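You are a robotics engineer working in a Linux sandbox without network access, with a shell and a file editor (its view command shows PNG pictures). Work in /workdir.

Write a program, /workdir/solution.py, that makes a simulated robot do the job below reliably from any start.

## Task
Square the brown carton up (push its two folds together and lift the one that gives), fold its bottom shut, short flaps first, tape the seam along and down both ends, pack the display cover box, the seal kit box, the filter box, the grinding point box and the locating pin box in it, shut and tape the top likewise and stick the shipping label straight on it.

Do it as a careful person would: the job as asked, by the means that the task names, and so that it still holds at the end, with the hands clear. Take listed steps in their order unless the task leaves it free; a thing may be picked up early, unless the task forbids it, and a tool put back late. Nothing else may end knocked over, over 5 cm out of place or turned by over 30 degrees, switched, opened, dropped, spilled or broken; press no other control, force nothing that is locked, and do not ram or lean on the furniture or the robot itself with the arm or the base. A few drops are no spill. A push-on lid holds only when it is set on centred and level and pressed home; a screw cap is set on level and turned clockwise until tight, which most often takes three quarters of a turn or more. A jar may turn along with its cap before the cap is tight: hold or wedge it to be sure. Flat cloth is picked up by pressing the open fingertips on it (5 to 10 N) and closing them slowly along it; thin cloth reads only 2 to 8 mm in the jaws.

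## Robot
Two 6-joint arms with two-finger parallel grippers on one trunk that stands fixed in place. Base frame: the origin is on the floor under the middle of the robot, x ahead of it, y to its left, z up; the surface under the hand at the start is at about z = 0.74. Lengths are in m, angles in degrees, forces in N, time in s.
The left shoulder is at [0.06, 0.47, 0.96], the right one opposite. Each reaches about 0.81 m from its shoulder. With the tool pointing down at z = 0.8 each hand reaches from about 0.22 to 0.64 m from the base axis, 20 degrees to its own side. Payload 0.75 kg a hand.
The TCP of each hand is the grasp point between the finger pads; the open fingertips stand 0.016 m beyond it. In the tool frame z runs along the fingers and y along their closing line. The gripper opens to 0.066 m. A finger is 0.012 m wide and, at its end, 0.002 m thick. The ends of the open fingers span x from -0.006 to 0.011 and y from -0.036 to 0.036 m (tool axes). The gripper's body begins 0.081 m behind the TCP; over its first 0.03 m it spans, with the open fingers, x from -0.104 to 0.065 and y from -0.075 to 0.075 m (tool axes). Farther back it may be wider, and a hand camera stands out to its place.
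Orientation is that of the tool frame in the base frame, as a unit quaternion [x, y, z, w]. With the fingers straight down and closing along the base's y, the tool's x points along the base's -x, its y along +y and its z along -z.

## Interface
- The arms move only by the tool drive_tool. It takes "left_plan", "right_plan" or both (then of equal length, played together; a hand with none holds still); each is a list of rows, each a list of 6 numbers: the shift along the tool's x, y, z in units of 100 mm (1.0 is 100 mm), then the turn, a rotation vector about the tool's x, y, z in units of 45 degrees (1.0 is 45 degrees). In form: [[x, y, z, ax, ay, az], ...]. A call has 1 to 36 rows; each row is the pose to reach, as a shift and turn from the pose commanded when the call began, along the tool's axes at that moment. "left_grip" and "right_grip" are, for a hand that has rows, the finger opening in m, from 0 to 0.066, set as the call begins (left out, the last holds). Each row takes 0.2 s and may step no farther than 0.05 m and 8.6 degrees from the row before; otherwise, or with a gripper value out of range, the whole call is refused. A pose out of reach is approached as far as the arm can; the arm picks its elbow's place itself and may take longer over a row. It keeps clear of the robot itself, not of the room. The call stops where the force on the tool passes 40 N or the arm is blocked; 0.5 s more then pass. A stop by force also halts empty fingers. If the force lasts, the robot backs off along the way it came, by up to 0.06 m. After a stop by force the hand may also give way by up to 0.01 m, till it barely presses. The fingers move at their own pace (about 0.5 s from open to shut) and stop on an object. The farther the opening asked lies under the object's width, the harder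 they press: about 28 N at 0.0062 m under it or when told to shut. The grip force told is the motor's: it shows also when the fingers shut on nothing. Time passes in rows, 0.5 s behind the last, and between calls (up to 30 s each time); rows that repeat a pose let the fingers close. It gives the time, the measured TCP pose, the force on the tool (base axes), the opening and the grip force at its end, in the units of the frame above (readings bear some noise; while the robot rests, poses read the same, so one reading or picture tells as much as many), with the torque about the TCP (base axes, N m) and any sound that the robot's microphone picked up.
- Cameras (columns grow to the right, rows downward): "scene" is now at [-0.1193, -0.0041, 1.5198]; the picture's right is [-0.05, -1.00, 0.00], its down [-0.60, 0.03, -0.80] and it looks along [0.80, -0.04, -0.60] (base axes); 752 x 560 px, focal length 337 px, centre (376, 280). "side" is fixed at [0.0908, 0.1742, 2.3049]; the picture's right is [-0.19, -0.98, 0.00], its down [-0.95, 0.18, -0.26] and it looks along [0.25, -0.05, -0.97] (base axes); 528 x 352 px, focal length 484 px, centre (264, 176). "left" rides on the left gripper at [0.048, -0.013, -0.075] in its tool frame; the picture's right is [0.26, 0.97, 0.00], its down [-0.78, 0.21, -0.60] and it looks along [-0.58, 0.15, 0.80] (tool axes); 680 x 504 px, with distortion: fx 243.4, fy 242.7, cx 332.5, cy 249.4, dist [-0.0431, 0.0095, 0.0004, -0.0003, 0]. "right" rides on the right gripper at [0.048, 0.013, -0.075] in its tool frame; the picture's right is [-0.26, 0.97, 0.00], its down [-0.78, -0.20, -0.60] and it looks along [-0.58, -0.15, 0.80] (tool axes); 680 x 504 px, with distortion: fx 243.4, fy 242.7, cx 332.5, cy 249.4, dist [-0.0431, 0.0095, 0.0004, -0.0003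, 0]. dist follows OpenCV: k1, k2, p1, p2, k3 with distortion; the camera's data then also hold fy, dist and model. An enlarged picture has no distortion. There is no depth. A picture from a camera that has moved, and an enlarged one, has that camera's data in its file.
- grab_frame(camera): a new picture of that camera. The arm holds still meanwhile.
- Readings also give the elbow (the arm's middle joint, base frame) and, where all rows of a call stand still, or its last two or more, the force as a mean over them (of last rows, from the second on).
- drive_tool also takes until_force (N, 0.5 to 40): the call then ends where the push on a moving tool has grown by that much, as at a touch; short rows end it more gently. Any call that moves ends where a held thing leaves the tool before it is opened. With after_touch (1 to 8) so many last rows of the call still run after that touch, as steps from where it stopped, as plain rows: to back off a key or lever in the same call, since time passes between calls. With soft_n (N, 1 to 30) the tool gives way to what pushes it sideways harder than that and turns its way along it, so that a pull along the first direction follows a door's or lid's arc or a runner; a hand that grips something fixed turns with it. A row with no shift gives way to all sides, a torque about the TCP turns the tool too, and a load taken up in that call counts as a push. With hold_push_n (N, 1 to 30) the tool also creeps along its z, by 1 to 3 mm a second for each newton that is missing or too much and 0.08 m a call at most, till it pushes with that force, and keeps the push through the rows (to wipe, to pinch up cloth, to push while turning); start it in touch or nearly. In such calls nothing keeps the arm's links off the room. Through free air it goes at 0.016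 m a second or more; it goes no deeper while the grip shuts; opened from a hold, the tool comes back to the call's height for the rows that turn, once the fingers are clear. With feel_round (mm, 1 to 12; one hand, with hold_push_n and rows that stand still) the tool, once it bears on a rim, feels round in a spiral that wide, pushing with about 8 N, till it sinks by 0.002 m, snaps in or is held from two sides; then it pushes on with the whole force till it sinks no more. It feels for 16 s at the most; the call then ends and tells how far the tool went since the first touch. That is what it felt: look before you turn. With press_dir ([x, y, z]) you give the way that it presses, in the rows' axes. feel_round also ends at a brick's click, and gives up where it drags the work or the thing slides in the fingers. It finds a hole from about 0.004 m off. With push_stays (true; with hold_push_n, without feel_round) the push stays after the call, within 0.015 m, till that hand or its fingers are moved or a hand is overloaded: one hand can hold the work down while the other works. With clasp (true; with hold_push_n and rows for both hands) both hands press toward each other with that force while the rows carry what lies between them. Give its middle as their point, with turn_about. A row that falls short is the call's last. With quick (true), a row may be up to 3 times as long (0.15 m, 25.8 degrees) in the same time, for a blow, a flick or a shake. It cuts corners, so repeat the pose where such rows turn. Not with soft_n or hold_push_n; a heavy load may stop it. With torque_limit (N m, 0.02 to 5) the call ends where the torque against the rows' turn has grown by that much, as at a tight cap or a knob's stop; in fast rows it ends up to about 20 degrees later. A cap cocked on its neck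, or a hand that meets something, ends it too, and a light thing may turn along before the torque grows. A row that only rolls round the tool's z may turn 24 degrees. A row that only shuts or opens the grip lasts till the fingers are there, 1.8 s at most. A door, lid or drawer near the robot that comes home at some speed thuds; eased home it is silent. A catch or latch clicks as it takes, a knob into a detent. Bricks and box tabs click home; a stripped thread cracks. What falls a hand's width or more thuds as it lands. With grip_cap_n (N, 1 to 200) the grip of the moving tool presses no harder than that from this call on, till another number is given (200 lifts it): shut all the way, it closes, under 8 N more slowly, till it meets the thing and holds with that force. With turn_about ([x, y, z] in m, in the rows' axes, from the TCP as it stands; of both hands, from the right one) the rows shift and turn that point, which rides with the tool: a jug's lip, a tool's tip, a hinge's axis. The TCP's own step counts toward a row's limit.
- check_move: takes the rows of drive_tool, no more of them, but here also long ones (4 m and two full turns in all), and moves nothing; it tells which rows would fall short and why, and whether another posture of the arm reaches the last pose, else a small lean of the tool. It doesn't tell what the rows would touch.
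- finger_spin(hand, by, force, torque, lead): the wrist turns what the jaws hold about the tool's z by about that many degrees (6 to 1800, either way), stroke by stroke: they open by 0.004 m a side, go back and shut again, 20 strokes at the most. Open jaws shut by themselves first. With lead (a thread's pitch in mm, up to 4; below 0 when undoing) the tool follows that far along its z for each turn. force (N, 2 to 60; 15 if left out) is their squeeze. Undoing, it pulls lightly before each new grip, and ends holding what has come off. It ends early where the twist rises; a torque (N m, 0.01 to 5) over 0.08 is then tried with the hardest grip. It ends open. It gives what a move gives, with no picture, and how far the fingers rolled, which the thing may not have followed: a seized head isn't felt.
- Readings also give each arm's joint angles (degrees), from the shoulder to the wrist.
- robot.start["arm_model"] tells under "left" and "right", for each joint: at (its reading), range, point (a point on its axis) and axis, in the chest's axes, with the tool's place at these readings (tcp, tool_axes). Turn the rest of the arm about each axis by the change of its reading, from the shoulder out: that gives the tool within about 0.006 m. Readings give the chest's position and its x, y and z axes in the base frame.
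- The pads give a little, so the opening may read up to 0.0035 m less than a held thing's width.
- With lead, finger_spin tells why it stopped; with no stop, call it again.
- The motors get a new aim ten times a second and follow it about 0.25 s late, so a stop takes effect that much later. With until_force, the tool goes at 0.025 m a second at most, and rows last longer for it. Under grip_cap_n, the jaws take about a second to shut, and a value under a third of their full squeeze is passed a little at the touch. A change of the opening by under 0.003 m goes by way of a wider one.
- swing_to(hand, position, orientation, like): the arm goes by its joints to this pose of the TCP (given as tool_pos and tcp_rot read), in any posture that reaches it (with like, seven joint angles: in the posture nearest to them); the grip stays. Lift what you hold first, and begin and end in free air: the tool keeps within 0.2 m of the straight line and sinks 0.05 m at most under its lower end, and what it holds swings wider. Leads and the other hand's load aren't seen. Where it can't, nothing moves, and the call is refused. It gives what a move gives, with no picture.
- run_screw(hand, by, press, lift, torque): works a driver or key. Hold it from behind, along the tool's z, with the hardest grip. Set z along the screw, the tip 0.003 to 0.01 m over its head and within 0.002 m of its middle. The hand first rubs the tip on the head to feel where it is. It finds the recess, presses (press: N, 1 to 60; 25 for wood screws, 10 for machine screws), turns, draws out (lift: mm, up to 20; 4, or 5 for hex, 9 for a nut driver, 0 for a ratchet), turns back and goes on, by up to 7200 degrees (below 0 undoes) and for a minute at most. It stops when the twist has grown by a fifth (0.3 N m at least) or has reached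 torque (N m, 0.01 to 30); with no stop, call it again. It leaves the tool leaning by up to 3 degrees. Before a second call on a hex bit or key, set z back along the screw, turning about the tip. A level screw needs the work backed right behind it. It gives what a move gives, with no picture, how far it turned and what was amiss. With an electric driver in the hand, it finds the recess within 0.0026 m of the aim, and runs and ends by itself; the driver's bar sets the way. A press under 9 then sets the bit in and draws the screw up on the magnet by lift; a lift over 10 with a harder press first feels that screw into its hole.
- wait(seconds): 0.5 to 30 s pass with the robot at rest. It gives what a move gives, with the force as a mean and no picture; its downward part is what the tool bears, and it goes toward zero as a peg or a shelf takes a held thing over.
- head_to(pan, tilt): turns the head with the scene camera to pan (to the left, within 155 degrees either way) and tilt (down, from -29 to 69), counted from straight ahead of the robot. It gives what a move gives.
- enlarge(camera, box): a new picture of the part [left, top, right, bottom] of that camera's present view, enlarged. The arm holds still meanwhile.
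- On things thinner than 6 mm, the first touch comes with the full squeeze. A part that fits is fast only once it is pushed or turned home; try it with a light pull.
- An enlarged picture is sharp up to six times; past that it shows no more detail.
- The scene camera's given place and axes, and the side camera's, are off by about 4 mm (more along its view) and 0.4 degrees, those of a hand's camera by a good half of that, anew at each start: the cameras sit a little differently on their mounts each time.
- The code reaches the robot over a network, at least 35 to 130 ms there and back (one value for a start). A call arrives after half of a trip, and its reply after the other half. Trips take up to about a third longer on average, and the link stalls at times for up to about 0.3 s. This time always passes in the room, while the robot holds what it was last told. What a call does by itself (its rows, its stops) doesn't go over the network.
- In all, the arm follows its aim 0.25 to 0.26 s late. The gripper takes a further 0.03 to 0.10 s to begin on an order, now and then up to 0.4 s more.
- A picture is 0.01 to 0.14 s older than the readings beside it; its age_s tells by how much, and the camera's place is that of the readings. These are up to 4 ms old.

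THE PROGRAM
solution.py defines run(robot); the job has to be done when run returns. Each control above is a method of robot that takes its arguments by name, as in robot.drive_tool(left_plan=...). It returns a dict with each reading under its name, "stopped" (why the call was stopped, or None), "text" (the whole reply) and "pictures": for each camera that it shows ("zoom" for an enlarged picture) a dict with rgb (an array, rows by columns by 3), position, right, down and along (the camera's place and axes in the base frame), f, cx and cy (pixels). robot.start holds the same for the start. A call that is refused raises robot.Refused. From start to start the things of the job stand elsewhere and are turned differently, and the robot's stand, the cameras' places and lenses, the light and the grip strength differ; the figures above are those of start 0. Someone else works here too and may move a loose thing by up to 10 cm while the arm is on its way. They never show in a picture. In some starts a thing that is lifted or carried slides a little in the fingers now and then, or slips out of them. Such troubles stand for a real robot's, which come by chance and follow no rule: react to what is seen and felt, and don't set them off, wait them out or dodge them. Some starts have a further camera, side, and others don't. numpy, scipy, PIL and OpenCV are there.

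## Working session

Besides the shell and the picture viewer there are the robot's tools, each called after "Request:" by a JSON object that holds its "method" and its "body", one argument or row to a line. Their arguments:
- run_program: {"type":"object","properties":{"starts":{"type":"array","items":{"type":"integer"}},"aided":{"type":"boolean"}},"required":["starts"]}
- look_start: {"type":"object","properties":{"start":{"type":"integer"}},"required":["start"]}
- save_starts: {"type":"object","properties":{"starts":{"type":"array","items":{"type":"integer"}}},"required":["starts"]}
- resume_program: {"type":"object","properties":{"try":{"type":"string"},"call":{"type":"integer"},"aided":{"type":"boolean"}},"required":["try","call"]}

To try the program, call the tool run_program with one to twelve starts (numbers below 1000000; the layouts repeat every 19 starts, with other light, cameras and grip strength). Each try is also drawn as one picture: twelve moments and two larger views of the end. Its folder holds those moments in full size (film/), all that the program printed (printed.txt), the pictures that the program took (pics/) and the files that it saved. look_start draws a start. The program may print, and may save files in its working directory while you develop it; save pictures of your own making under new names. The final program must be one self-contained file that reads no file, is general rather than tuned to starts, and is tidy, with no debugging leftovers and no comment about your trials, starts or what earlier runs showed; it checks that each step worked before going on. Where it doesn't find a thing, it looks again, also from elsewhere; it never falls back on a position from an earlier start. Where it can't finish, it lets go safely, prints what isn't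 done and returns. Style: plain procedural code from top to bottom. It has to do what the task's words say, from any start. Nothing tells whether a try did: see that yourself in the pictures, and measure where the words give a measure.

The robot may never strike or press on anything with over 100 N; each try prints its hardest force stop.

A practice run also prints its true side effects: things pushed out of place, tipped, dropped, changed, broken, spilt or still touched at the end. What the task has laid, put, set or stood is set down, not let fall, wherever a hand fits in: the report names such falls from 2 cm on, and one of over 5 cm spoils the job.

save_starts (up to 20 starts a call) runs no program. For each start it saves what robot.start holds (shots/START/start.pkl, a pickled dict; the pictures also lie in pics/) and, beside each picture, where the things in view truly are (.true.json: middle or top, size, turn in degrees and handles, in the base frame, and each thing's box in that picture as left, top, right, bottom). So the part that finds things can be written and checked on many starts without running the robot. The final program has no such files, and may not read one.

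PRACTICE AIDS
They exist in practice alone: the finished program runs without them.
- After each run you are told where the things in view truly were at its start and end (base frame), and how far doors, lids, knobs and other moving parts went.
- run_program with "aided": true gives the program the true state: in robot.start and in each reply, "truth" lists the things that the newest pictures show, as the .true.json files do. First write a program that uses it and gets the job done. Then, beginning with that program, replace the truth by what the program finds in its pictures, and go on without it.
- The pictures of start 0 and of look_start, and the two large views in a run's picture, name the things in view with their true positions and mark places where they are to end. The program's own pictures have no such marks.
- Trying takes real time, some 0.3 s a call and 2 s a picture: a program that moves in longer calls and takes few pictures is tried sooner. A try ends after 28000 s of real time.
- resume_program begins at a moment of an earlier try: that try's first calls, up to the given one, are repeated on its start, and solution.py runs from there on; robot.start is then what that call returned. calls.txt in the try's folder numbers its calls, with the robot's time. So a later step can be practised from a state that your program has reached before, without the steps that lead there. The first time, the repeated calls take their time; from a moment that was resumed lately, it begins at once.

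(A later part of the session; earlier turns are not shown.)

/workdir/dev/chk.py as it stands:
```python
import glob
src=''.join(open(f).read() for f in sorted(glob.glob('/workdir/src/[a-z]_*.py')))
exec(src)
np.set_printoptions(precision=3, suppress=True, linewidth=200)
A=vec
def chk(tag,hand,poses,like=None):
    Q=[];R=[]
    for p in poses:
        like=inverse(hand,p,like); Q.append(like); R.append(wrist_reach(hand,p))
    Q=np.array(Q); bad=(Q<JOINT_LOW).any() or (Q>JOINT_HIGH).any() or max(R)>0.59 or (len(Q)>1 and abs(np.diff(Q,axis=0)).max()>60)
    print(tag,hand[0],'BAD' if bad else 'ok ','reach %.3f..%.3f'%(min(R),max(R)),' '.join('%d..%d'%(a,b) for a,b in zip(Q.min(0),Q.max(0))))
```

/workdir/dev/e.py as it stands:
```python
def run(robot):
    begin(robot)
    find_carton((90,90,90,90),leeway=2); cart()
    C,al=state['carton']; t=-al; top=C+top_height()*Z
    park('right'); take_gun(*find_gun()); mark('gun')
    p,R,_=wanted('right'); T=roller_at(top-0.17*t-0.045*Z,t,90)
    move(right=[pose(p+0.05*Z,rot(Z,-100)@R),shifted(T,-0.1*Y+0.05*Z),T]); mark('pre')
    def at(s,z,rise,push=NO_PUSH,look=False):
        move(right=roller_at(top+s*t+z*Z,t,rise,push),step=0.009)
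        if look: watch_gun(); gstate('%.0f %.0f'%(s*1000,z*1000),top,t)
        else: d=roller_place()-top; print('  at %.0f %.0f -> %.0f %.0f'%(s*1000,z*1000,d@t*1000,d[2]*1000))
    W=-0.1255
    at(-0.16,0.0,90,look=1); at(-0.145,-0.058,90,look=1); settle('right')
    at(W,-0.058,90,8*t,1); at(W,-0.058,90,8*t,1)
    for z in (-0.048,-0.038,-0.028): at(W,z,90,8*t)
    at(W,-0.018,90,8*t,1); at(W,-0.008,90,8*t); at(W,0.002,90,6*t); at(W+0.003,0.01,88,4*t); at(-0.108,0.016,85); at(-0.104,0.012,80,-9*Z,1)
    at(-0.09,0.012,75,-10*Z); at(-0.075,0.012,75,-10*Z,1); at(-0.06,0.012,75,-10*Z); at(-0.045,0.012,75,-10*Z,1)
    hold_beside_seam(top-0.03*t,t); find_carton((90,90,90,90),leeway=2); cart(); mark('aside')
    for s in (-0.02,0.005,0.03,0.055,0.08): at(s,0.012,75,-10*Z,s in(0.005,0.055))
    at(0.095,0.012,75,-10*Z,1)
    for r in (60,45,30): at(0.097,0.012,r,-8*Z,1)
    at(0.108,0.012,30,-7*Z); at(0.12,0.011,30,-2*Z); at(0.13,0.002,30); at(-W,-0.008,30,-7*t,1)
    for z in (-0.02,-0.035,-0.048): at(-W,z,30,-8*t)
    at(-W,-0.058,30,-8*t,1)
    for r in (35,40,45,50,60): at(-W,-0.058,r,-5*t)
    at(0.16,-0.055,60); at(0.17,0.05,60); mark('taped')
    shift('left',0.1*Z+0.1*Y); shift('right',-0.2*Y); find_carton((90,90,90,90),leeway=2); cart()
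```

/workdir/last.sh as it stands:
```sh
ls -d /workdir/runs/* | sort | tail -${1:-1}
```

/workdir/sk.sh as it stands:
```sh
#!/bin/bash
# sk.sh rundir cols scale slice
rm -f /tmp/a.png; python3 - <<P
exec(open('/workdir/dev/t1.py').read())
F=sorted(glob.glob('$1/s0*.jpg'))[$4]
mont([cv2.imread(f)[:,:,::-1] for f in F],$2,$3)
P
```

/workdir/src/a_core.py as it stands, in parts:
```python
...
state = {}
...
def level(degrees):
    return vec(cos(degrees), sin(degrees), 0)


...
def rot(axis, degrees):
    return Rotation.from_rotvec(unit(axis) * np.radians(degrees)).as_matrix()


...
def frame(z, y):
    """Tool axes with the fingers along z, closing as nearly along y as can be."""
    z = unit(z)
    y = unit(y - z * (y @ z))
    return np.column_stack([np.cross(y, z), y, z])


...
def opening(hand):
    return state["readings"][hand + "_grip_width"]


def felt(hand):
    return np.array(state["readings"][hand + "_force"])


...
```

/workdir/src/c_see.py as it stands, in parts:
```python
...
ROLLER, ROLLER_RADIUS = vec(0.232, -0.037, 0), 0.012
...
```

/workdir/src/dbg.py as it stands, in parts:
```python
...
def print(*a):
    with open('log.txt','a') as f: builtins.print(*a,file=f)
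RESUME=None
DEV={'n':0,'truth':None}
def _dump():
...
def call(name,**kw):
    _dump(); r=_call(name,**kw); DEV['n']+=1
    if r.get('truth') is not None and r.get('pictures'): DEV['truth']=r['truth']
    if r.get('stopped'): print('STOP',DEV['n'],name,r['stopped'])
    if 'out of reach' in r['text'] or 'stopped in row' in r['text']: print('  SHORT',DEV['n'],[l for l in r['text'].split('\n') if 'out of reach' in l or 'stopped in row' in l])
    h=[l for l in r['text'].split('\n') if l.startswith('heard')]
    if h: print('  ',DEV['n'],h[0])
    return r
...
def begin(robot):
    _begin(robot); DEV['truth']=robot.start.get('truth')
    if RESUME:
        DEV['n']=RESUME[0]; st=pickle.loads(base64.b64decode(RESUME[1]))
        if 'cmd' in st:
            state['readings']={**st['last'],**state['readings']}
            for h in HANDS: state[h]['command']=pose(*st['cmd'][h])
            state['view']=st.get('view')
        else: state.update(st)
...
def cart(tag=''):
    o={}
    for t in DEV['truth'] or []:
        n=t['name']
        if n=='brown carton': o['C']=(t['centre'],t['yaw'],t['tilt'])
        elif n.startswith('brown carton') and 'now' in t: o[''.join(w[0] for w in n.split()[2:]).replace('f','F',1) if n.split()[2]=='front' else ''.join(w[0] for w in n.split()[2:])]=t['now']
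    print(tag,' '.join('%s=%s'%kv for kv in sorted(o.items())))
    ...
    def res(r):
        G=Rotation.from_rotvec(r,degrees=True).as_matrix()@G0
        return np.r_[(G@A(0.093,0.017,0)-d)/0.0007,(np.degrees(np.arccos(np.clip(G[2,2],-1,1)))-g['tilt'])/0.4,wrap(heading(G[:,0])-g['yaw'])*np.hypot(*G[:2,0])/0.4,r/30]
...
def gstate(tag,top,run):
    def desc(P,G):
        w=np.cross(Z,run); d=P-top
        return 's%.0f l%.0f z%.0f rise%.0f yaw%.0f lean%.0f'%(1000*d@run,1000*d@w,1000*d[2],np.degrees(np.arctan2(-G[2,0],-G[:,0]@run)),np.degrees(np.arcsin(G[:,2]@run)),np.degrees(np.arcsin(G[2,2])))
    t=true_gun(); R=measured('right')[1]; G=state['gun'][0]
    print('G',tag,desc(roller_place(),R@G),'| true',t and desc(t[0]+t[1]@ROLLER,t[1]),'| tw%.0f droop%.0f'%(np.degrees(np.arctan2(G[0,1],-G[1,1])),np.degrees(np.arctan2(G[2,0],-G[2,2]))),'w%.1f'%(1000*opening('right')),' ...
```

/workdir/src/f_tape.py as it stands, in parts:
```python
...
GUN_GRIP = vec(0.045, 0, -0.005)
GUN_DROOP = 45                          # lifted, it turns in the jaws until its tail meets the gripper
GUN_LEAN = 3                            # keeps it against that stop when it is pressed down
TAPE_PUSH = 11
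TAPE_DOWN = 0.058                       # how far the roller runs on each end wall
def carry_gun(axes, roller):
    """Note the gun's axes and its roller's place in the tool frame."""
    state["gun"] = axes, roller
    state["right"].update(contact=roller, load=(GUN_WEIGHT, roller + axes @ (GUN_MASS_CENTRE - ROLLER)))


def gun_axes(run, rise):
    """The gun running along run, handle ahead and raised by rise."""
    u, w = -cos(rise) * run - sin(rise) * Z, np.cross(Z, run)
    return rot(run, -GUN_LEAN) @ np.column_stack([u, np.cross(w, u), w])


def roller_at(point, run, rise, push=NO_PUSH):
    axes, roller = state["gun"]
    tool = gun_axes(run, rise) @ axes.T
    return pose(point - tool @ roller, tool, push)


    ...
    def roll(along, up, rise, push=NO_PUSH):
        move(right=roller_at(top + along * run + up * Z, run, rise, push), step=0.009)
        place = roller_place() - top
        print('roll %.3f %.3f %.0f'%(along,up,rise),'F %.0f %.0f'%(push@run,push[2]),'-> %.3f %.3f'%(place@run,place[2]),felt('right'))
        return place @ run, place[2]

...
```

View /tmp/a.png

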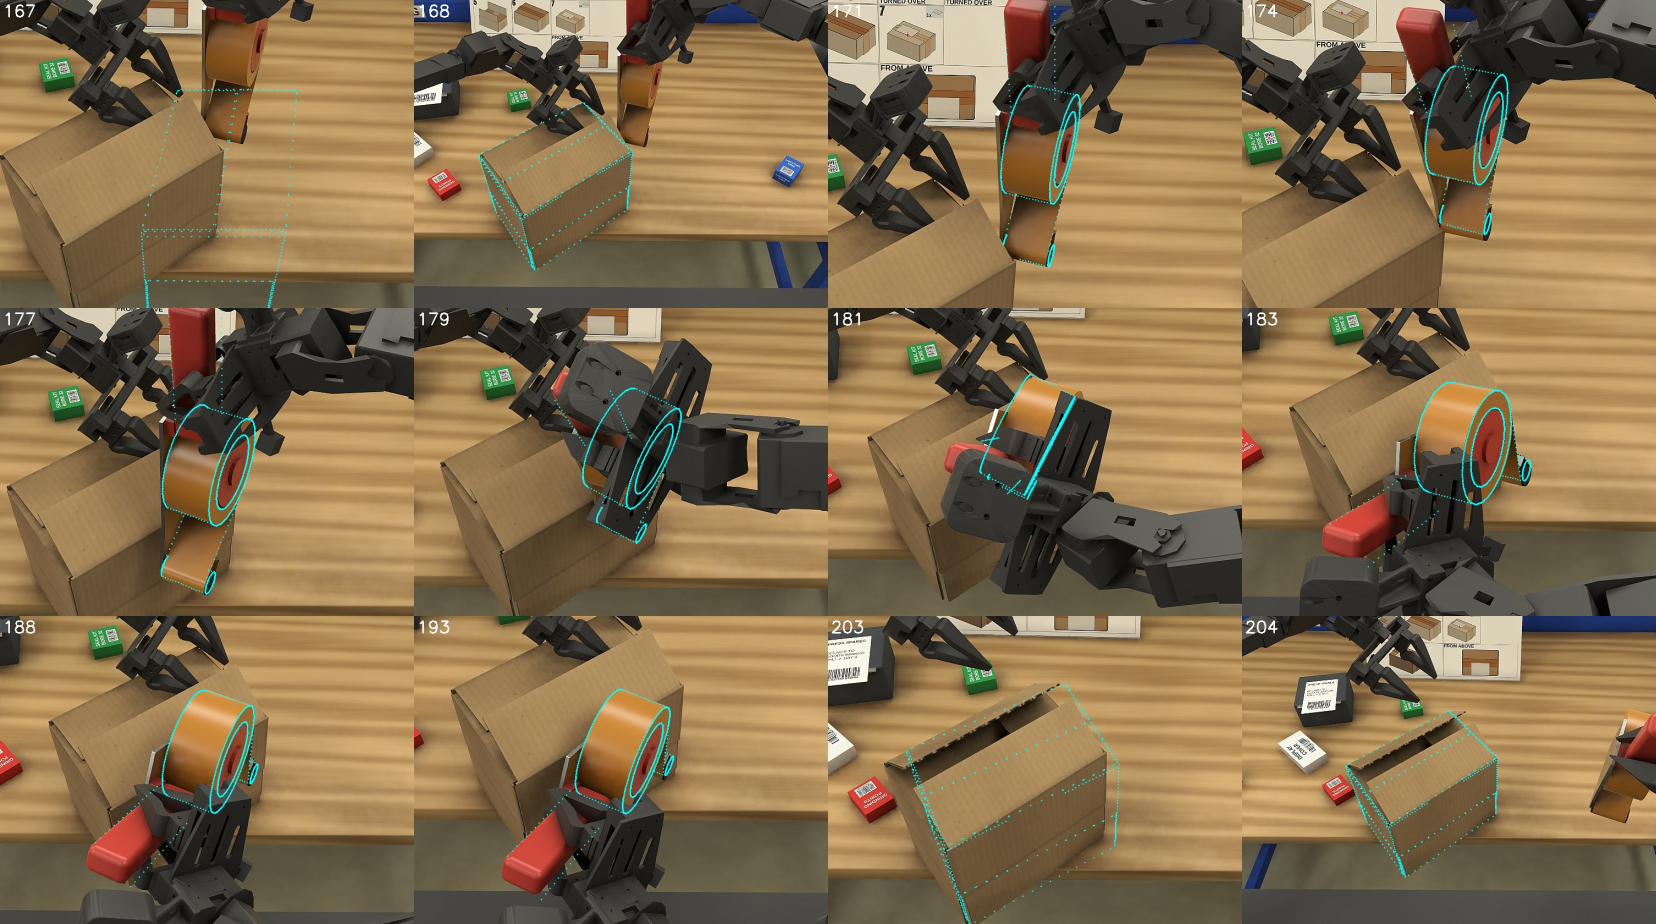

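```bash
cd /workdir; grep "^gun" runs/064_start1/log.txt | awk '{print $NF}' | tr '\n' ' '
cat > mk.sh <<'E'
# mk.sh [run call]...
cd /workdir
: > /tmp/res.txt
while [ -n "$1" ]; do grep -m1 "^RESUME=($2," /workdir/runs/$1/states.txt | sed 's/^RESUME=\(.*\)$/RESUMES.append(\1)/' >> /tmp/res.txt; shift; shift; done
wc -l < /tmp/res.txt
cat src/[a-z]_*.py src/dbg.py /tmp/res.txt dev/e.py > solution.py; python3 -m py_compile solution.py 2>&1 | cut -c1-200
E
python3 - <<'E'
s=open('src/dbg.py').read()
s=s.replace("RESUME=None\n","RESUMES=[]\n")
s=s.replace("""    if RESUME:
        DEV['n']=RESUME[0]; st=pickle.loads(base64.b64decode(RESUME[1]))
""","""    if RESUMES:
        ss=[(n,pickle.loads(base64.b64decode(b))) for n,b in RESUMES]
        DEV['n'],st=min(ss,key=lambda s:sum(np.linalg.norm(np.subtract(s[1]['readings'][k],robot.start[k])) for k in('left_tool_pos','right_tool_pos','time')))
""")
open('src/dbg.py','w').write(s)
s=open('dev/e.py').read()
a=s.index("    at(W,-0.018,90,8*t,1)"); b=s.index("    hold_beside")
s=s[:a]+"""    at(W,-0.018,90,8*t,1); at(W,-0.006,90,8*t); at(W,0.004,90,7*t); at(W+0.004,0.011,90,6*t); at(-0.098,0.014,86,3*t,1); at(-0.092,0.012,80,2*t-9*Z,1)
    at(-0.075,0.012,75,2*t-10*Z,1); at(-0.06,0.012,75,2*t-10*Z); at(-0.045,0.012,75,2*t-10*Z,1)
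"""+s[b:]
s=s.replace("for r in (60,45,30): at(0.097,0.012,r,-8*Z,1)","for r in (60,45,30): at(0.095,0.012,r,-8*Z,r==30)")
open('dev/e.py','w').write(s)
E
./mk.sh 059_start1 130 059_start5 134 059_start8 134
```

```text
0.29 0.38 0.37 0.38 0.38 0.4 0.36 0.33 0.34 0.27 0.36 0.12 0.29 0.29 0.33 0.39 3
```

Request:
{"method": "resume_program", "body": {
  "try": "059_start1",
  "call": 130,
  "aided": true
}}

```text
start 1: the program ran to its end; ended at 280 s after 71 calls; force stops 0; side effects: pk gun is still touched; picture: runs/065_start1/film.png
truly, at the start (base frame, m): display cover box middle [0.549, 0.441, 0.752], turned 48.0 degrees; brown carton inside top [0.444, 0.165, 0.818], turned -87.0 degrees; seal kit box middle [0.703, 0.211, 0.752], turned 19.0 degrees; filter box middle [0.455, 0.586, 0.758], turned 146.0 degrees; grinding point box middle [0.44, 0.333, 0.751], turned 132.0 degrees; locating pin box middle [0.478, -0.398, 0.754], turned -130.0 degrees; shipping label middle [0.673, 0.417, 0.815], turned -80.0 degrees; brown carton back bottom flap middle [0.408, 0.013, 0.751], turned to 0.0 degrees (shut 90.0, open 0.0); brown carton front bottom flap middle [0.4, 0.163, 0.742], turned to 0.0 degrees (shut 90.0, open 0.0); brown carton back wall middle [0.497, 0.018, 0.751], turned to 178.0 degrees (shut 90.0, open 0.0); brown carton left bottom flap middle [0.402, 0.198, 0.748], turned to 0.0 degrees (shut 90.0, open 0.0); brown carton left wall middle [0.487, 0.202, 0.748], turned to 2.0 degrees (shut 90.0, open 0.0); brown carton back top flap middle [0.585, 0.022, 0.751], turned to 0.0 degrees (shut 90.0, open 0.0); brown carton front top flap middle [0.577, 0.172, 0.742], turned to 0.0 degrees (shut 90.0, open 0.0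); brown carton left top flap middle [0.572, 0.207, 0.748], turned to 0.0 degrees (shut 90.0, open 0.0); label feeder middle [0.699, 0.421, 0.777], turned -80.0 degrees
truly, at the end (base frame, m): brown carton middle [0.425, -0.166, 0.866], turned -6.0 degrees; display cover box middle [0.549, 0.441, 0.752], turned 48.0 degrees; brown carton inside top [0.433, -0.089, 0.911], turned -6.0 degrees; seal kit box middle [0.703, 0.211, 0.752], turned 19.0 degrees; filter box middle [0.455, 0.586, 0.758], turned 146.0 degrees; grinding point box middle [0.44, 0.333, 0.751], turned 132.0 degrees; locating pin box middle [0.478, -0.398, 0.754], turned -130.0 degrees; shipping label middle [0.673, 0.417, 0.815], turned -80.0 degrees; red tape gun middle [0.215, -0.173, 1.124], turned -19.0 degrees; brown carton back bottom flap middle [0.43, -0.05, 0.917], turned to 90.0 degrees (shut 90.0, open 0.0); brown carton back wall middle [0.434, -0.012, 0.866], turned to 87.6 degrees (shut 90.0, open 0.0); brown carton right bottom flap middle [0.503, -0.098, 0.913], turned to 90.0 degrees (shut 90.0, open 0.0); brown carton left bottom flap middle [0.357, -0.08, 0.913], turned to 90.0 degrees (shut 90.0, open 0.0); brown carton right wall middle [0.541, -0.1, 0.866], turned to 92.4 degrees (shut 90.0, open 0.0); brown carton front bottom flap middle [0.429, -0.128, 0.917], turned to 90.3 degrees (shut 90.0, open 0.0); brown carton back top flap middle [0.434, -0.012, 0.778], turned to -0.8 degrees (shut 90.0, open 0.0)
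truly, parts that move: brown carton back bottom flap turns from 90 (shut) to 0 (open) degrees: 0 at the start, 0 to 90.3 on the way, 90 at the end; brown carton front bottom flap turns from 90 (shut) to 0 (open) degrees: 0 at the start, 0 to 90.3 on the way, 90.3 at the end; brown carton back wall turns from 90 (shut) to 0 (open) degrees: 178 at the start, 87.6 to 178 on the way, 87.6 at the end; brown carton left bottom flap turns from 90 (shut) to 0 (open) degrees: 0 at the start, 0 to 90.4 on the way, 90 at the end; brown carton left wall turns from 90 (shut) to 0 (open) degrees: 2 at the start, 2 to 92.4 on the way, 92.4 at the end; brown carton back top flap turns from 90 (shut) to 0 (open) degrees: 0 at the start, -1.1 to 0 on the way, -0.8 at the end; brown carton front top flap turns from 90 (shut) to 0 (open) degrees: 0 at the start, 0 to 0 on the way, 0 at the end; brown carton left top flap turns from 90 (shut) to 0 (open) degrees: 0 at the start, 0 to 0 on the way, -0 at the end
```

```bash
cd /workdir; grep -v "^gun" $(./last.sh)/log.txt | cut -c1-150; ./sk.sh $(./last.sh) 4 0.55 "-12:"
```

```text
match [  0.4052  -0.0296 -20.8385   1.6498  89.9799  90.0238  90.6507  89.8089] 0.268
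 C=([0.381, -0.104, 0.866], -21.0, 90) Fbf=90.3 bbf=90.1 btf=-1.0 bw=87.6 lbf=90.4 ltf=-0.0 lw=92.4 rbf=90.0
match [-0.0036  0.0008  0.      0.      0.      1.5765] 0.479
MARK gun 143 t 201.2
MARK pre 144 t 207.2
G -160 0 s-158 l2 z1 rise91 yaw2 lean-5 | true s-161 l-2 z1 rise90 yaw4 lean-6 | tw2 droop47 w21.8 F [-14.  -7. -10.]
G -145 -58 s-158 l-3 z-66 rise85 yaw-0 lean-4 | true s-147 l-3 z-58 rise89 yaw2 lean-4 | tw-2 droop48 w21.8 F [ 7.  4. -4.]
G -126 -58 s-133 l-4 z-67 rise85 yaw-2 lean-3 | true s-122 l2 z-59 rise89 yaw-5 lean-2 | tw-8 droop47 w22.7 F [ 6. -2. -6.]
G -126 -58 s-124 l10 z-58 rise89 yaw-5 lean-0 | true s-118 l13 z-51 rise92 yaw-6 lean-0 | tw-12 droop44 w23.5 F [ -5. -10.  -8.]
   153 heard: rip
  at -126 -48 -> -122 -50
  at -126 -38 -> -120 -38
  at -126 -28 -> -120 -30
   156 heard: rip
G -126 -18 s-121 l3 z-19 rise91 yaw-2 lean-2 | true s-116 l6 z-13 rise93 yaw-3 lean-2 | tw-13 droop43 w23.9 F [ -6. -10. -10.]
  at -126 -6 -> -116 1
  at -126 4 -> -81 6
  at -122 11 -> -83 15
G -98 14 s-70 l-4 z16 rise90 yaw-0 lean-3 | true s-62 l-2 z25 rise93 yaw-0 lean-2 | tw-11 droop42 w22.5 F [12.  8.  1.]
   163 heard: snap, rip
G -92 12 s-77 l0 z7 rise82 yaw-0 lean-2 | true s-68 l4 z15 rise85 yaw-1 lean-1 | tw-10 droop42 w22.5 F [8. 7. 4.]
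   165 heard: rip
G -75 12 s-62 l2 z7 rise77 yaw-1 lean-2 | true s-54 l6 z14 rise80 yaw-2 lean-1 | tw-10 droop42 w22.5 F [7. 5. 4.]
   167 heard: rip
  at -60 12 -> -50 7
   168 heard: rip
G -45 12 s-31 l4 z10 rise78 yaw0 lean-2 | true s-27 l6 z13 rise79 yaw1 lean-1 | tw-8 droop41 w22.5 F [7. 6. 3.]
   170 heard: rip
match [  0.3989  -0.0332 -23.7992   2.6934  90.0103  90.0168  90.7224  89.7221] 0.297
 C=([0.369, -0.106, 0.866], -24.0, 90) Fbf=90.3 bbf=90.3 btf=-0.7 bw=87.6 lbf=90.3 rbf=90.1 rw=92.4
MARK aside 171 t 238.5
  at -20 12 -> -24 11
   173 heard: rip
G 5 12 s13 l4 z14 rise78 yaw2 lean-2 | true s13 l5 z14 rise77 yaw1 lean-2 | tw-4 droop39 w22.1 F [7. 5. 5.]
  at 30 12 -> 25 14
   176 heard: rip
G 55 12 s46 l-5 z12 rise73 yaw-10 lean-3 | true s52 l1 z15 rise73 yaw2 lean-4 | tw-12 droop42 w22.1 F [4. 5. 4.]
   178 heard: rip
  at 80 12 -> 78 12
   179 heard: rip
G 95 12 s96 l8 z10 rise76 yaw10 lean-3 | true s100 l9 z14 rise76 yaw10 lean-3 | tw-5 droop39 w22.1 F [ 1. -5.  3.]
  at 95 12 -> 99 10
  at 95 12 -> 98 10
G 95 12 s86 l10 z20 rise24 yaw4 lean-4 | true s100 l14 z11 rise29 yaw2 lean-1 | tw-8 droop36 w22.3 F [ 1. -6.  3.]
  at 108 12 -> 107 16
  at 120 11 -> 122 7
  at 130 2 -> 130 2
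G 126 -8 s120 l-24 z-23 rise38 yaw6 lean-16 | true s129 l16 z-26 rise40 yaw6 lean-2 | tw9 droop42 w21.8 F [-1. -0. -3.]
  at 126 -20 -> 94 -15
  at 126 -35 -> 95 -29
  at 126 -48 -> 95 -42
G 126 -58 s98 l42 z-51 rise28 yaw7 lean9 | true s108 l54 z-49 rise29 yaw8 lean12 | tw5 droop33 w21.8 F [-2.  1. -2.]
  at 126 -58 -> 103 -54
  at 126 -58 -> 103 -53
  at 126 -58 -> 101 -52
  at 126 -58 -> 101 -51
  at 126 -58 -> 99 -53
   200 heard: snap
  at 160 -55 -> 162 -54
  at 170 50 -> 171 51
MARK taped 201 t 276.0
match [  0.4239  -0.0222 -13.6748  10.      89.9593  89.9779  89.9258  89.2884] 0.017
match [ 0.4319 -0.0865 -5.5211  2.8164 90.0089 90.167  90.268  90.3402] 0.258
 C=([0.425, -0.166, 0.866], -6.0, 90) Fbf=90.3 bbf=90.0 btf=-0.8 bw=87.6 lbf=90.0 rbf=90.0 rw=92.4
```

View /tmp/a.png

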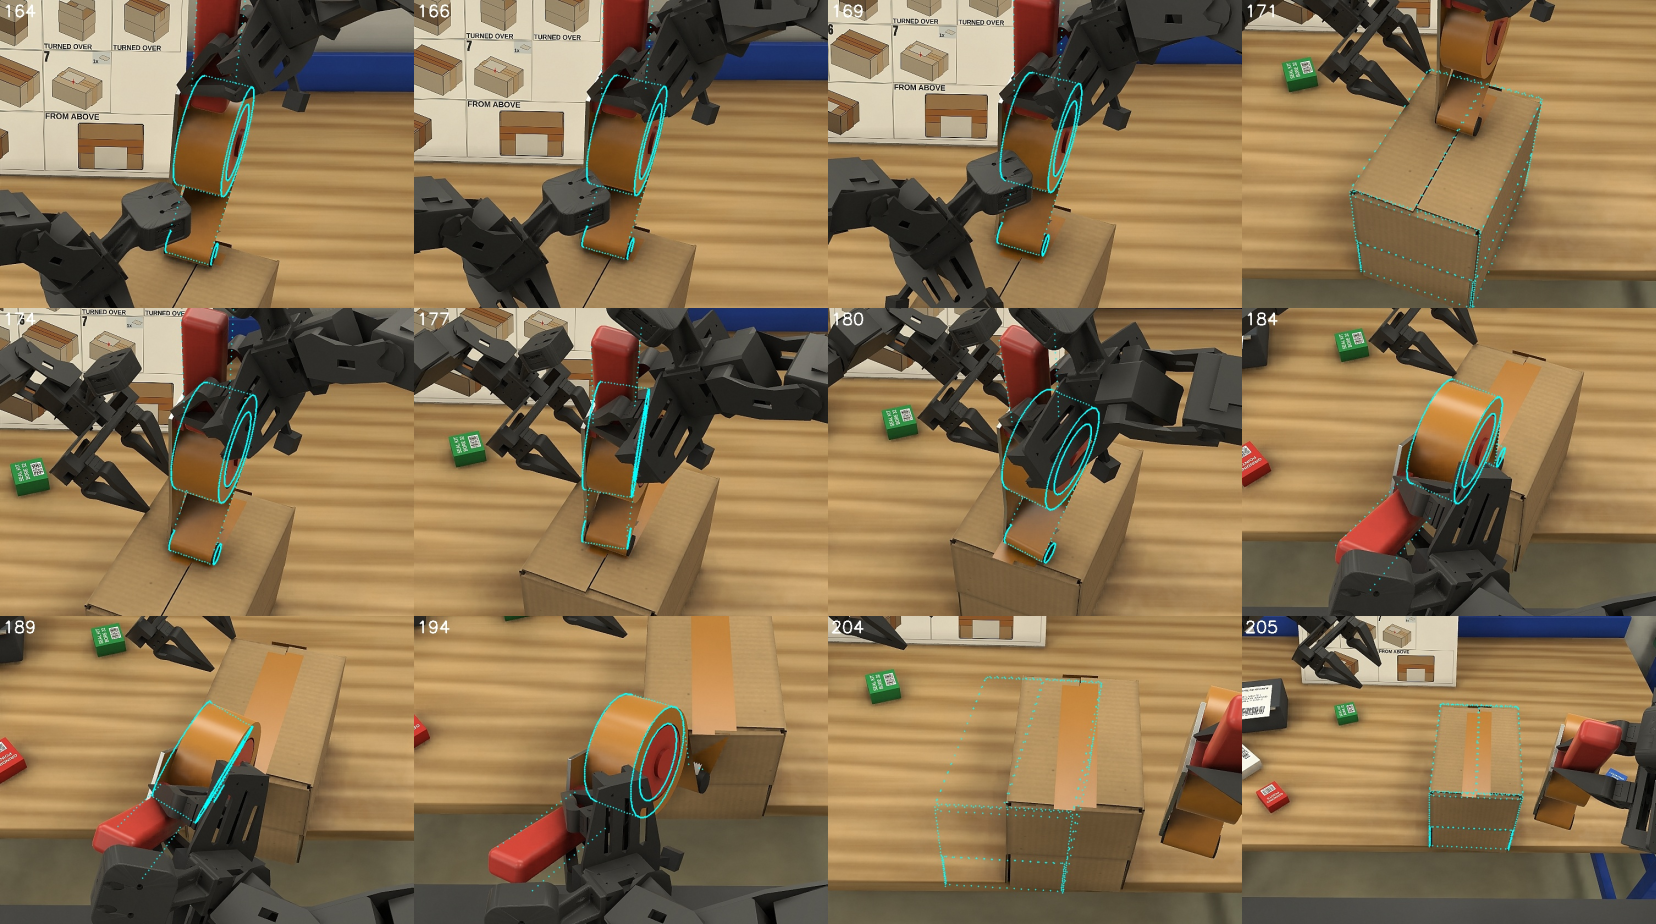

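Request:
{"method": "resume_program", "body": {
  "try": "059_start1",
  "call": 130,
  "aided": true
}}

```text
start 1: the program ran to its end; ended at 265 s after 57 calls; force stops 0; side effects: pk gun is still touched; picture: runs/066_start1/film.png
truly, at the start (base frame, m): display cover box middle [0.549, 0.441, 0.752], turned 48.0 degrees; brown carton inside top [0.444, 0.165, 0.818], turned -87.0 degrees; seal kit box middle [0.703, 0.211, 0.752], turned 19.0 degrees; filter box middle [0.455, 0.586, 0.758], turned 146.0 degrees; grinding point box middle [0.44, 0.333, 0.751], turned 132.0 degrees; locating pin box middle [0.478, -0.398, 0.754], turned -130.0 degrees; shipping label middle [0.673, 0.417, 0.815], turned -80.0 degrees; brown carton back bottom flap middle [0.408, 0.013, 0.751], turned to 0.0 degrees (shut 90.0, open 0.0); brown carton front bottom flap middle [0.4, 0.163, 0.742], turned to 0.0 degrees (shut 90.0, open 0.0); brown carton back wall middle [0.497, 0.018, 0.751], turned to 178.0 degrees (shut 90.0, open 0.0); brown carton left bottom flap middle [0.402, 0.198, 0.748], turned to 0.0 degrees (shut 90.0, open 0.0); brown carton left wall middle [0.487, 0.202, 0.748], turned to 2.0 degrees (shut 90.0, open 0.0); brown carton back top flap middle [0.585, 0.022, 0.751], turned to 0.0 degrees (shut 90.0, open 0.0); brown carton front top flap middle [0.577, 0.172, 0.742], turned to 0.0 degrees (shut 90.0, open 0.0); brown carton left top flap middle [0.572, 0.207, 0.748], turned to 0.0 degrees (shut 90.0, open 0.0); label feeder middle [0.699, 0.421, 0.777], turned -80.0 degrees
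truly, at the end (base frame, m): brown carton middle [0.381, -0.102, 0.866], turned -21.0 degrees; display cover box middle [0.549, 0.441, 0.752], turned 48.0 degrees; brown carton inside top [0.408, -0.03, 0.911], turned -21.0 degrees; seal kit box middle [0.703, 0.211, 0.752], turned 19.0 degrees; filter box middle [0.455, 0.586, 0.758], turned 146.0 degrees; grinding point box middle [0.44, 0.333, 0.751], turned 132.0 degrees; locating pin box middle [0.478, -0.398, 0.754], turned -130.0 degrees; shipping label middle [0.673, 0.417, 0.815], turned -80.0 degrees; red tape gun middle [0.206, -0.185, 1.117], turned -59.0 degrees; brown carton back bottom flap middle [0.416, 0.008, 0.917], turned to 90.3 degrees (shut 90.0, open 0.0); brown carton back wall middle [0.43, 0.044, 0.866], turned to 87.6 degrees (shut 90.0, open 0.0); brown carton left bottom flap middle [0.337, -0.001, 0.913], turned to 90.3 degrees (shut 90.0, open 0.0); brown carton right bottom flap middle [0.474, -0.057, 0.913], turned to 90.1 degrees (shut 90.0, open 0.0); brown carton front bottom flap middle [0.395, -0.066, 0.917], turned to 90.3 degrees (shut 90.0, open 0.0); brown carton left wall middle [0.301, 0.011, 0.866], turned to 92.4 degrees (shut 90.0, open 0.0); brown carton right wall middle [0.51, -0.069, 0.866], turned to 92.4 degrees (shut 90.0, open 0.0)
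truly, parts that move: brown carton back bottom flap turns from 90 (shut) to 0 (open) degrees: 0 at the start, 0 to 90.3 on the way, 90.3 at the end; brown carton front bottom flap turns from 90 (shut) to 0 (open) degrees: 0 at the start, 0 to 90.3 on the way, 90.3 at the end; brown carton back wall turns from 90 (shut) to 0 (open) degrees: 178 at the start, 87.6 to 178 on the way, 87.6 at the end; brown carton left bottom flap turns from 90 (shut) to 0 (open) degrees: 0 at the start, 0 to 90.4 on the way, 90.3 at the end; brown carton left wall turns from 90 (shut) to 0 (open) degrees: 2 at the start, 2 to 92.4 on the way, 92.4 at the end; brown carton back top flap turns from 90 (shut) to 0 (open) degrees: 0 at the start, -1.1 to 0.8 on the way, 0.8 at the end; brown carton front top flap turns from 90 (shut) to 0 (open) degrees: 0 at the start, 0 to 0 on the way, 0 at the end; brown carton left top flap turns from 90 (shut) to 0 (open) degrees: 0 at the start, 0 to 0 on the way, -0 at the end
```

```bash
cd /workdir; grep -v "^gun" $(./last.sh)/log.txt | cut -c1-130; ./sk.sh $(./last.sh) 4 0.55 "-8:"
```

```text
match [  0.405   -0.0292 -20.599    2.9835  90.041   90.0155  90.8686  89.8581] 0.284
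 C=([0.381, -0.104, 0.866], -21.0, 90) Fbf=90.3 bbf=90.1 btf=-1.0 bw=87.6 lbf=90.4 ltf=-0.0 lw=92.4 rbf=90.0
match [-0.0037  0.0009  0.      0.      0.      1.6138] 0.484
MARK gun 139 t 201.1
MARK pre 140 t 206.7
  at -160 0 -> -160 -1 
G  s-153 l10 z1 rise93 yaw2 lean-2 | true s-161 l6 z-3 rise90 yaw4 lean-5 | tw3 droop44 w21.8 F [17.  8.  1.]
  at -145 -58 -> -145 -57 
G  s-145 l0 z-58 rise90 yaw-4 lean-5 | true s-152 l0 z-61 rise88 yaw-1 lean-5 | tw0 droop46 w21.8 F [15.  8. -2.]
  at -126 -58 -> -106 -56 
G  s-116 l-7 z-59 rise89 yaw1 lean-3 | true s-122 l-5 z-62 rise87 yaw-0 lean-3 | tw-1 droop46 w22.1 F [16.  4. -2.]
  at -126 -58 -> -105 -58 
G  s-117 l-6 z-62 rise88 yaw-3 lean-3 | true s-122 l-6 z-63 rise87 yaw-3 lean-3 | tw-5 droop45 w22.7 F [-5. -6. -5.]
  at -126 -30 -> -116 -31 rip
G  s-119 l-2 z-33 rise89 yaw-2 lean-2 | true s-122 l-3 z-33 rise89 yaw1 lean-3 | tw-7 droop44 w22.7 F [ -6.  -8. -10.]
  at -126 -5 -> -117 -6 rip
  at -126 -2 -> -122 -1 
  at -126 13 -> -117 13 
  at -96 16 -> -92 16 
G  s-88 l1 z17 rise90 yaw-2 lean-3 | true s-91 l-1 z17 rise89 yaw1 lean-3 | tw-7 droop44 w22.3 F [14.  8.  1.]
  at -94 12 -> -90 14 rip
G  s-91 l1 z13 rise84 yaw-0 lean-2 | true s-90 l4 z15 rise85 yaw-1 lean-2 | tw-7 droop43 w22.1 F [8. 5. 8.]
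  at -70 12 -> -66 13 rip
G  s-65 l1 z13 rise76 yaw-0 lean-3 | true s-64 l4 z14 rise77 yaw-0 lean-2 | tw-7 droop42 w22.1 F [7. 4. 6.]
  at -45 12 -> -41 13 rip
match [  0.4059  -0.0276 -20.602    3.0837  90.0011  90.0097  90.9583  89.533 ] 0.299
 C=([0.381, -0.103, 0.866], -21.0, 90) Fbf=90.3 bbf=90.3 btf=0.1 bw=87.6 lbf=90.3 rbf=90.0 rw=92.4
MARK aside 162 t 233.4
  at -15 12 -> -11 13 rip
  at 15 12 -> 19 13 rip
  at 45 12 -> 50 13 rip
  at 75 12 -> 80 13 rip
  at 95 12 -> 99 13 rip
  at 95 12 -> 94 8 rip
G * s94 l0 z8 rise30 yaw-0 lean-3 | true s96 l17 z9 rise31 yaw4 lean0 | tw-7 droop42 w22.3 F [ 1. -6.  2.]
      C=([0.381, -0.103, 0.866], -21.0, 90) Fbf=90.3 bbf=90.3 btf=0.1 bw=87.6 lbf=90.3 rbf=90.0 rw=92.4
  at 108 12 -> 108 8 
  at 118 12 -> 120 8 
  at 134 6 -> 135 7 
  at 132 -12 -> 135 -11 
  at 126 -12 -> 100 -8 
G * s100 l6 z-8 rise28 yaw2 lean-2 | true s134 l50 z-27 rise41 yaw22 lean0 | tw-7 droop42 w21.8 F [-3. 10. -5.]
      C=([0.381, -0.103, 0.866], -21.0, 90) Fbf=90.3 bbf=90.3 bw=87.6 lbf=90.3 lw=92.4 rbf=90.0 rw=92.4
  at 126 -35 -> 97 -29 
G * s97 l5 z-29 rise28 yaw2 lean-2 | true s135 l52 z-49 rise41 yaw23 lean1 | tw-7 droop42 w21.8 F [-2.  2. -0.]
      C=([0.381, -0.103, 0.866], -21.0, 90) Fbf=90.3 bbf=90.3 bw=87.6 lbf=90.3 lw=92.4 rbf=90.0 rw=92.4
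  at 126 -58 -> 97 -50 
G * s97 l5 z-50 rise28 yaw2 lean-2 | true s135 l52 z-72 rise41 yaw23 lean1 | tw-7 droop42 w21.8 F [-3.  2. -0.]
      C=([0.381, -0.103, 0.866], -21.0, 90) Fbf=90.3 bbf=90.3 bw=87.6 lbf=90.3 lw=92.4 rbf=90.0 rw=92.4
  at 126 -58 -> 101 -53 
  at 126 -58 -> 105 -51 
  at 126 -58 -> 113 -51 
   183 heard: snap
  at 160 -58 -> 161 -58 snap
  at 170 50 -> 169 53 
MARK taped 184 t 261.8
match [  0.4061  -0.0271 -20.571    2.8011  90.0198  89.9916  90.2347  89.8747] 0.268
 C=([0.381, -0.102, 0.866], -21.0, 90) Fbf=90.3 bbf=90.3 bw=87.6 lbf=90.3 lw=92.4 rbf=90.1 rw=92.4
```

View /tmp/a.png

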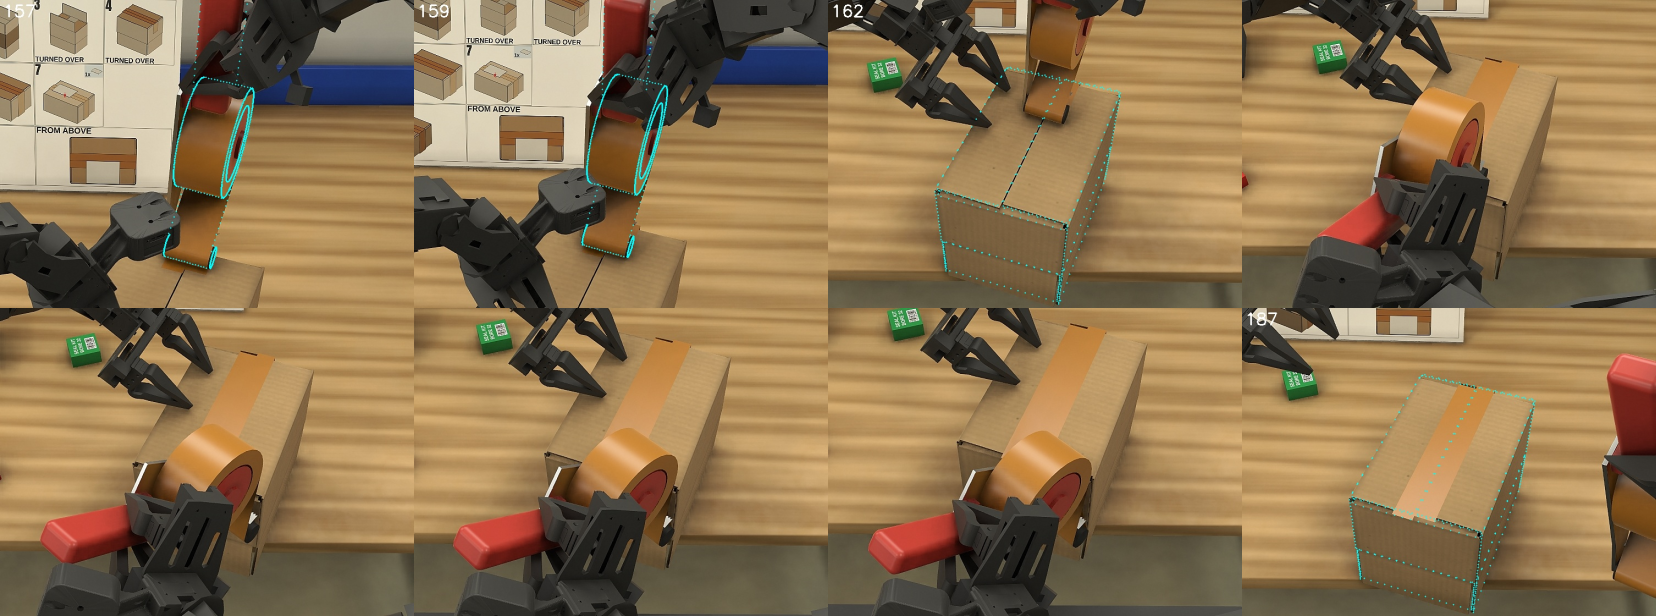

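```bash
cd /workdir; cat > /tmp/c2.py <<'E'
exec(open('/workdir/dev/chk.py').read())
state['right']={}
u=X; tool=frame(-Z,-Y); lying=frame(Z,Y); ax=tool.T@rot(lying[:,1],45)@lying; carry_gun(ax,ax@(ROLLER-GUN_GRIP))
for x in (0.38,0.44):
  for yaw in (-15,-25,-35):
    for top,y in ((0.919,-0.03),(0.843,0.01)):
      t=-level(yaw)
      for rise in (30,15,0):
        P=[roller_at(A(x,y,top)+s*t+z*Z,t,rise) for s,z in ((0.095,0.012),(0.135,0.006),(0.1255,-0.058))]
        chk('x%.2f yaw%d top%.2f rise%d tcp%s'%(x,yaw,top,rise,P[1][0].round(2)),'right',P)
E
python3 /tmp/c2.py | grep -v "yaw-15"
```

```text
x0.38 yaw-25 top0.92 rise30 tcp[0.13 0.09 1.05] r ok  reach 0.491..0.512 98..102 24..32 75..83 -78..-74 69..73 35..45
x0.38 yaw-25 top0.92 rise15 tcp[0.1  0.1  1.01] r ok  reach 0.500..0.524 102..105 34..45 71..80 -86..-84 78..81 33..43
x0.38 yaw-25 top0.92 rise0 tcp[0.09 0.11 0.96] r ok  reach 0.509..0.535 103..107 46..58 67..77 -95..-93 86..88 31..38
x0.38 yaw-25 top0.84 rise30 tcp[0.13 0.13 0.97] r ok  reach 0.511..0.533 97..101 37..47 67..76 -80..-76 67..71 40..49
x0.38 yaw-25 top0.84 rise15 tcp[0.1  0.14 0.93] r ok  reach 0.532..0.556 101..104 49..61 57..68 -87..-84 77..80 35..42
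x0.38 yaw-25 top0.84 rise0 tcp[0.09 0.15 0.89] r BAD reach 0.553..0.585 102..106 62..78 41..59 -95..-93 85..87 27..34
x0.38 yaw-35 top0.92 rise30 tcp[0.15 0.13 1.05] r ok  reach 0.554..0.578 96..99 38..46 45..58 -73..-71 79..84 24..35
x0.38 yaw-35 top0.92 rise15 tcp[0.13 0.15 1.01] r BAD reach 0.568..0.596 99..102 50..61 32..51 -82..-81 86..90 16..27
x0.38 yaw-35 top0.92 rise0 tcp[0.12 0.16 0.96] r BAD reach 0.579..0.609 100..103 61..83 13..45 -92..-91 91..93 3..19
x0.38 yaw-35 top0.84 rise30 tcp[0.15 0.17 0.97] r BAD reach 0.576..0.602 95..98 52..65 23..47 -73..-71 78..84 21..33
x0.38 yaw-35 top0.84 rise15 tcp[0.13 0.19 0.93] r BAD reach 0.601..0.630 98..101 71..83 13..25 -81..-81 86..89 13..19
x0.38 yaw-35 top0.84 rise0 tcp[0.12 0.2  0.89] r BAD reach 0.623..0.657 99..102 84..90 13..13 -92..-91 90..92 10..15
x0.44 yaw-25 top0.92 rise30 tcp[0.19 0.09 1.05] r ok  reach 0.483..0.503 91..95 23..31 78..85 -81..-76 62..66 34..45
x0.44 yaw-25 top0.92 rise15 tcp[0.16 0.1  1.01] r ok  reach 0.490..0.511 95..99 33..43 76..83 -89..-87 71..75 35..45
x0.44 yaw-25 top0.92 rise0 tcp[0.15 0.11 0.96] r ok  reach 0.498..0.520 97..100 44..55 72..80 -99..-96 80..83 34..41
x0.44 yaw-25 top0.84 rise30 tcp[0.19 0.13 0.97] r ok  reach 0.507..0.525 91..94 36..45 71..77 -83..-78 61..65 40..50
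x0.44 yaw-25 top0.84 rise15 tcp[0.16 0.14 0.93] r ok  reach 0.523..0.544 94..98 47..59 63..71 -90..-87 71..74 37..45
x0.44 yaw-25 top0.84 rise0 tcp[0.15 0.15 0.89] r BAD reach 0.543..0.573 96..100 60..74 49..64 -99..-96 80..82 32..37
x0.44 yaw-35 top0.92 rise30 tcp[0.21 0.13 1.05] r ok  reach 0.551..0.572 89..93 37..45 49..60 -74..-71 73..77 24..35
x0.44 yaw-35 top0.92 rise15 tcp[0.19 0.15 1.01] r ok  reach 0.562..0.586 93..96 48..59 40..55 -83..-82 80..84 19..29
x0.44 yaw-35 top0.92 rise0 tcp[0.18 0.16 0.96] r BAD reach 0.572..0.598 94..97 59..74 29..49 -93..-92 85..87 12..21
x0.44 yaw-35 top0.84 rise30 tcp[0.21 0.17 0.97] r BAD reach 0.573..0.596 89..93 51..62 31..48 -74..-71 72..77 23..33
x0.44 yaw-35 top0.84 rise15 tcp[0.19 0.19 0.93] r BAD reach 0.595..0.621 93..95 67..83 13..32 -83..-81 80..84 12..21
x0.44 yaw-35 top0.84 rise0 tcp[0.18 0.2  0.89] r BAD reach 0.616..0.648 94..97 84..90 13..13 -92..-92 84..87 10..16
```

View /workdir/runs/066_start1/film.png

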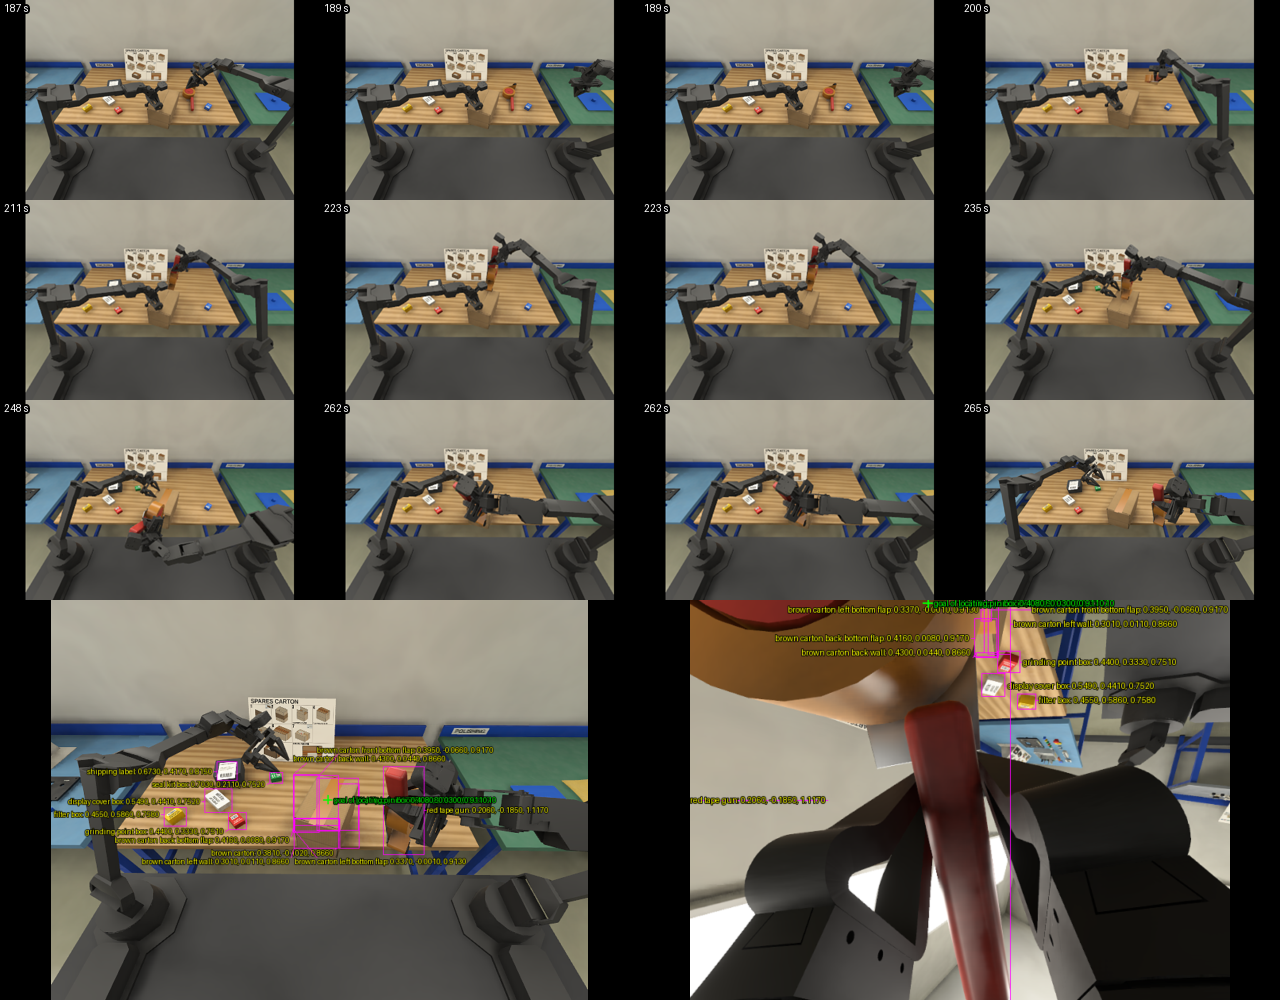

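```bash
cd /workdir; python3 - <<'E'
s=open('src/f_tape.py').read()
s=s.replace("GUN_LEAN = 3  ","GUN_LEAN = 5  ")
s=s.replace("""    return rot(run, -GUN_LEAN) @ np.column_stack([u, np.cross(w, u), w])""","""    return np.column_stack([u, np.cross(w, u), w]) @ rot(Y, GUN_LEAN)""")
s=s.replace("""    for ahead, up, forward, down in ((0.108, 0.012, 0, 7), (0.118, 0.012, 0, 2), (0.134, 0.006, 0, 0), (0.132, -0.012, 0, 0),
                                     (AT_WALL, -0.012, -WALL_PUSH, 0), (AT_WALL, -0.035, -WALL_PUSH, 0), (AT_WALL, -TAPE_DOWN, -WALL_PUSH, 0)):
        heard += roll(ahead, up, 30, forward, down)
        if forward: glk()
""","""    for ahead, up, down in ((0.108, 0.012, 7), (0.118, 0.012, 2), (0.134, 0.006, 0), (0.132, -0.008, 0)):
        heard += roll(ahead, up, 30, 0, down)
    glk()
    for up, push in ((-0.008, 3), (-0.008, 5), (-0.008, 7), (-0.03, 7), (-TAPE_DOWN, 7)):
        heard += roll(AT_WALL, up, 27, -push); glk()
""")
s=s.replace("""    heard += roll(0.095, ROLLER_RADIUS, 30, 0, 8); glk()""","""    glk(); heard += roll(0.095, ROLLER_RADIUS, 30, 0, 8); glk()""")
open('src/f_tape.py','w').write(s)
s=open('src/dbg.py').read()
s=s.replace("gstate('*',top,-al); cart('     ')","gstate('*',top,-al); call('grab_frame',camera='right')")
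s=s.replace("'w%.1f'%(1000*opening('right')),","t and '| true tw%.0f droop%.0f'%(np.degrees(np.arctan2((R.T@t[1])[0,1],-(R.T@t[1])[1,1])),np.degrees(np.arctan2((R.T@t[1])[2,0],-(R.T@t[1])[2,2]))),'w%.1f'%(1000*opening('right')),")
s=s.replace(""",'F',felt('right').round())

def glk""",""")

def glk""")
open('src/dbg.py','w').write(s)
E
python3 - <<'E'
exec(open('/workdir/dev/chk.py').read())
print(gun_axes(-X,90), gun_axes(-X,30))
E
./mk.sh 059_start1 130
```

```text
[[ 0.     1.     0.   ]
 [ 0.087  0.    -0.996]
 [-0.996  0.    -0.087]] [[ 0.863  0.5    0.075]
 [ 0.087  0.    -0.996]
 [-0.498  0.866 -0.044]]
1
```

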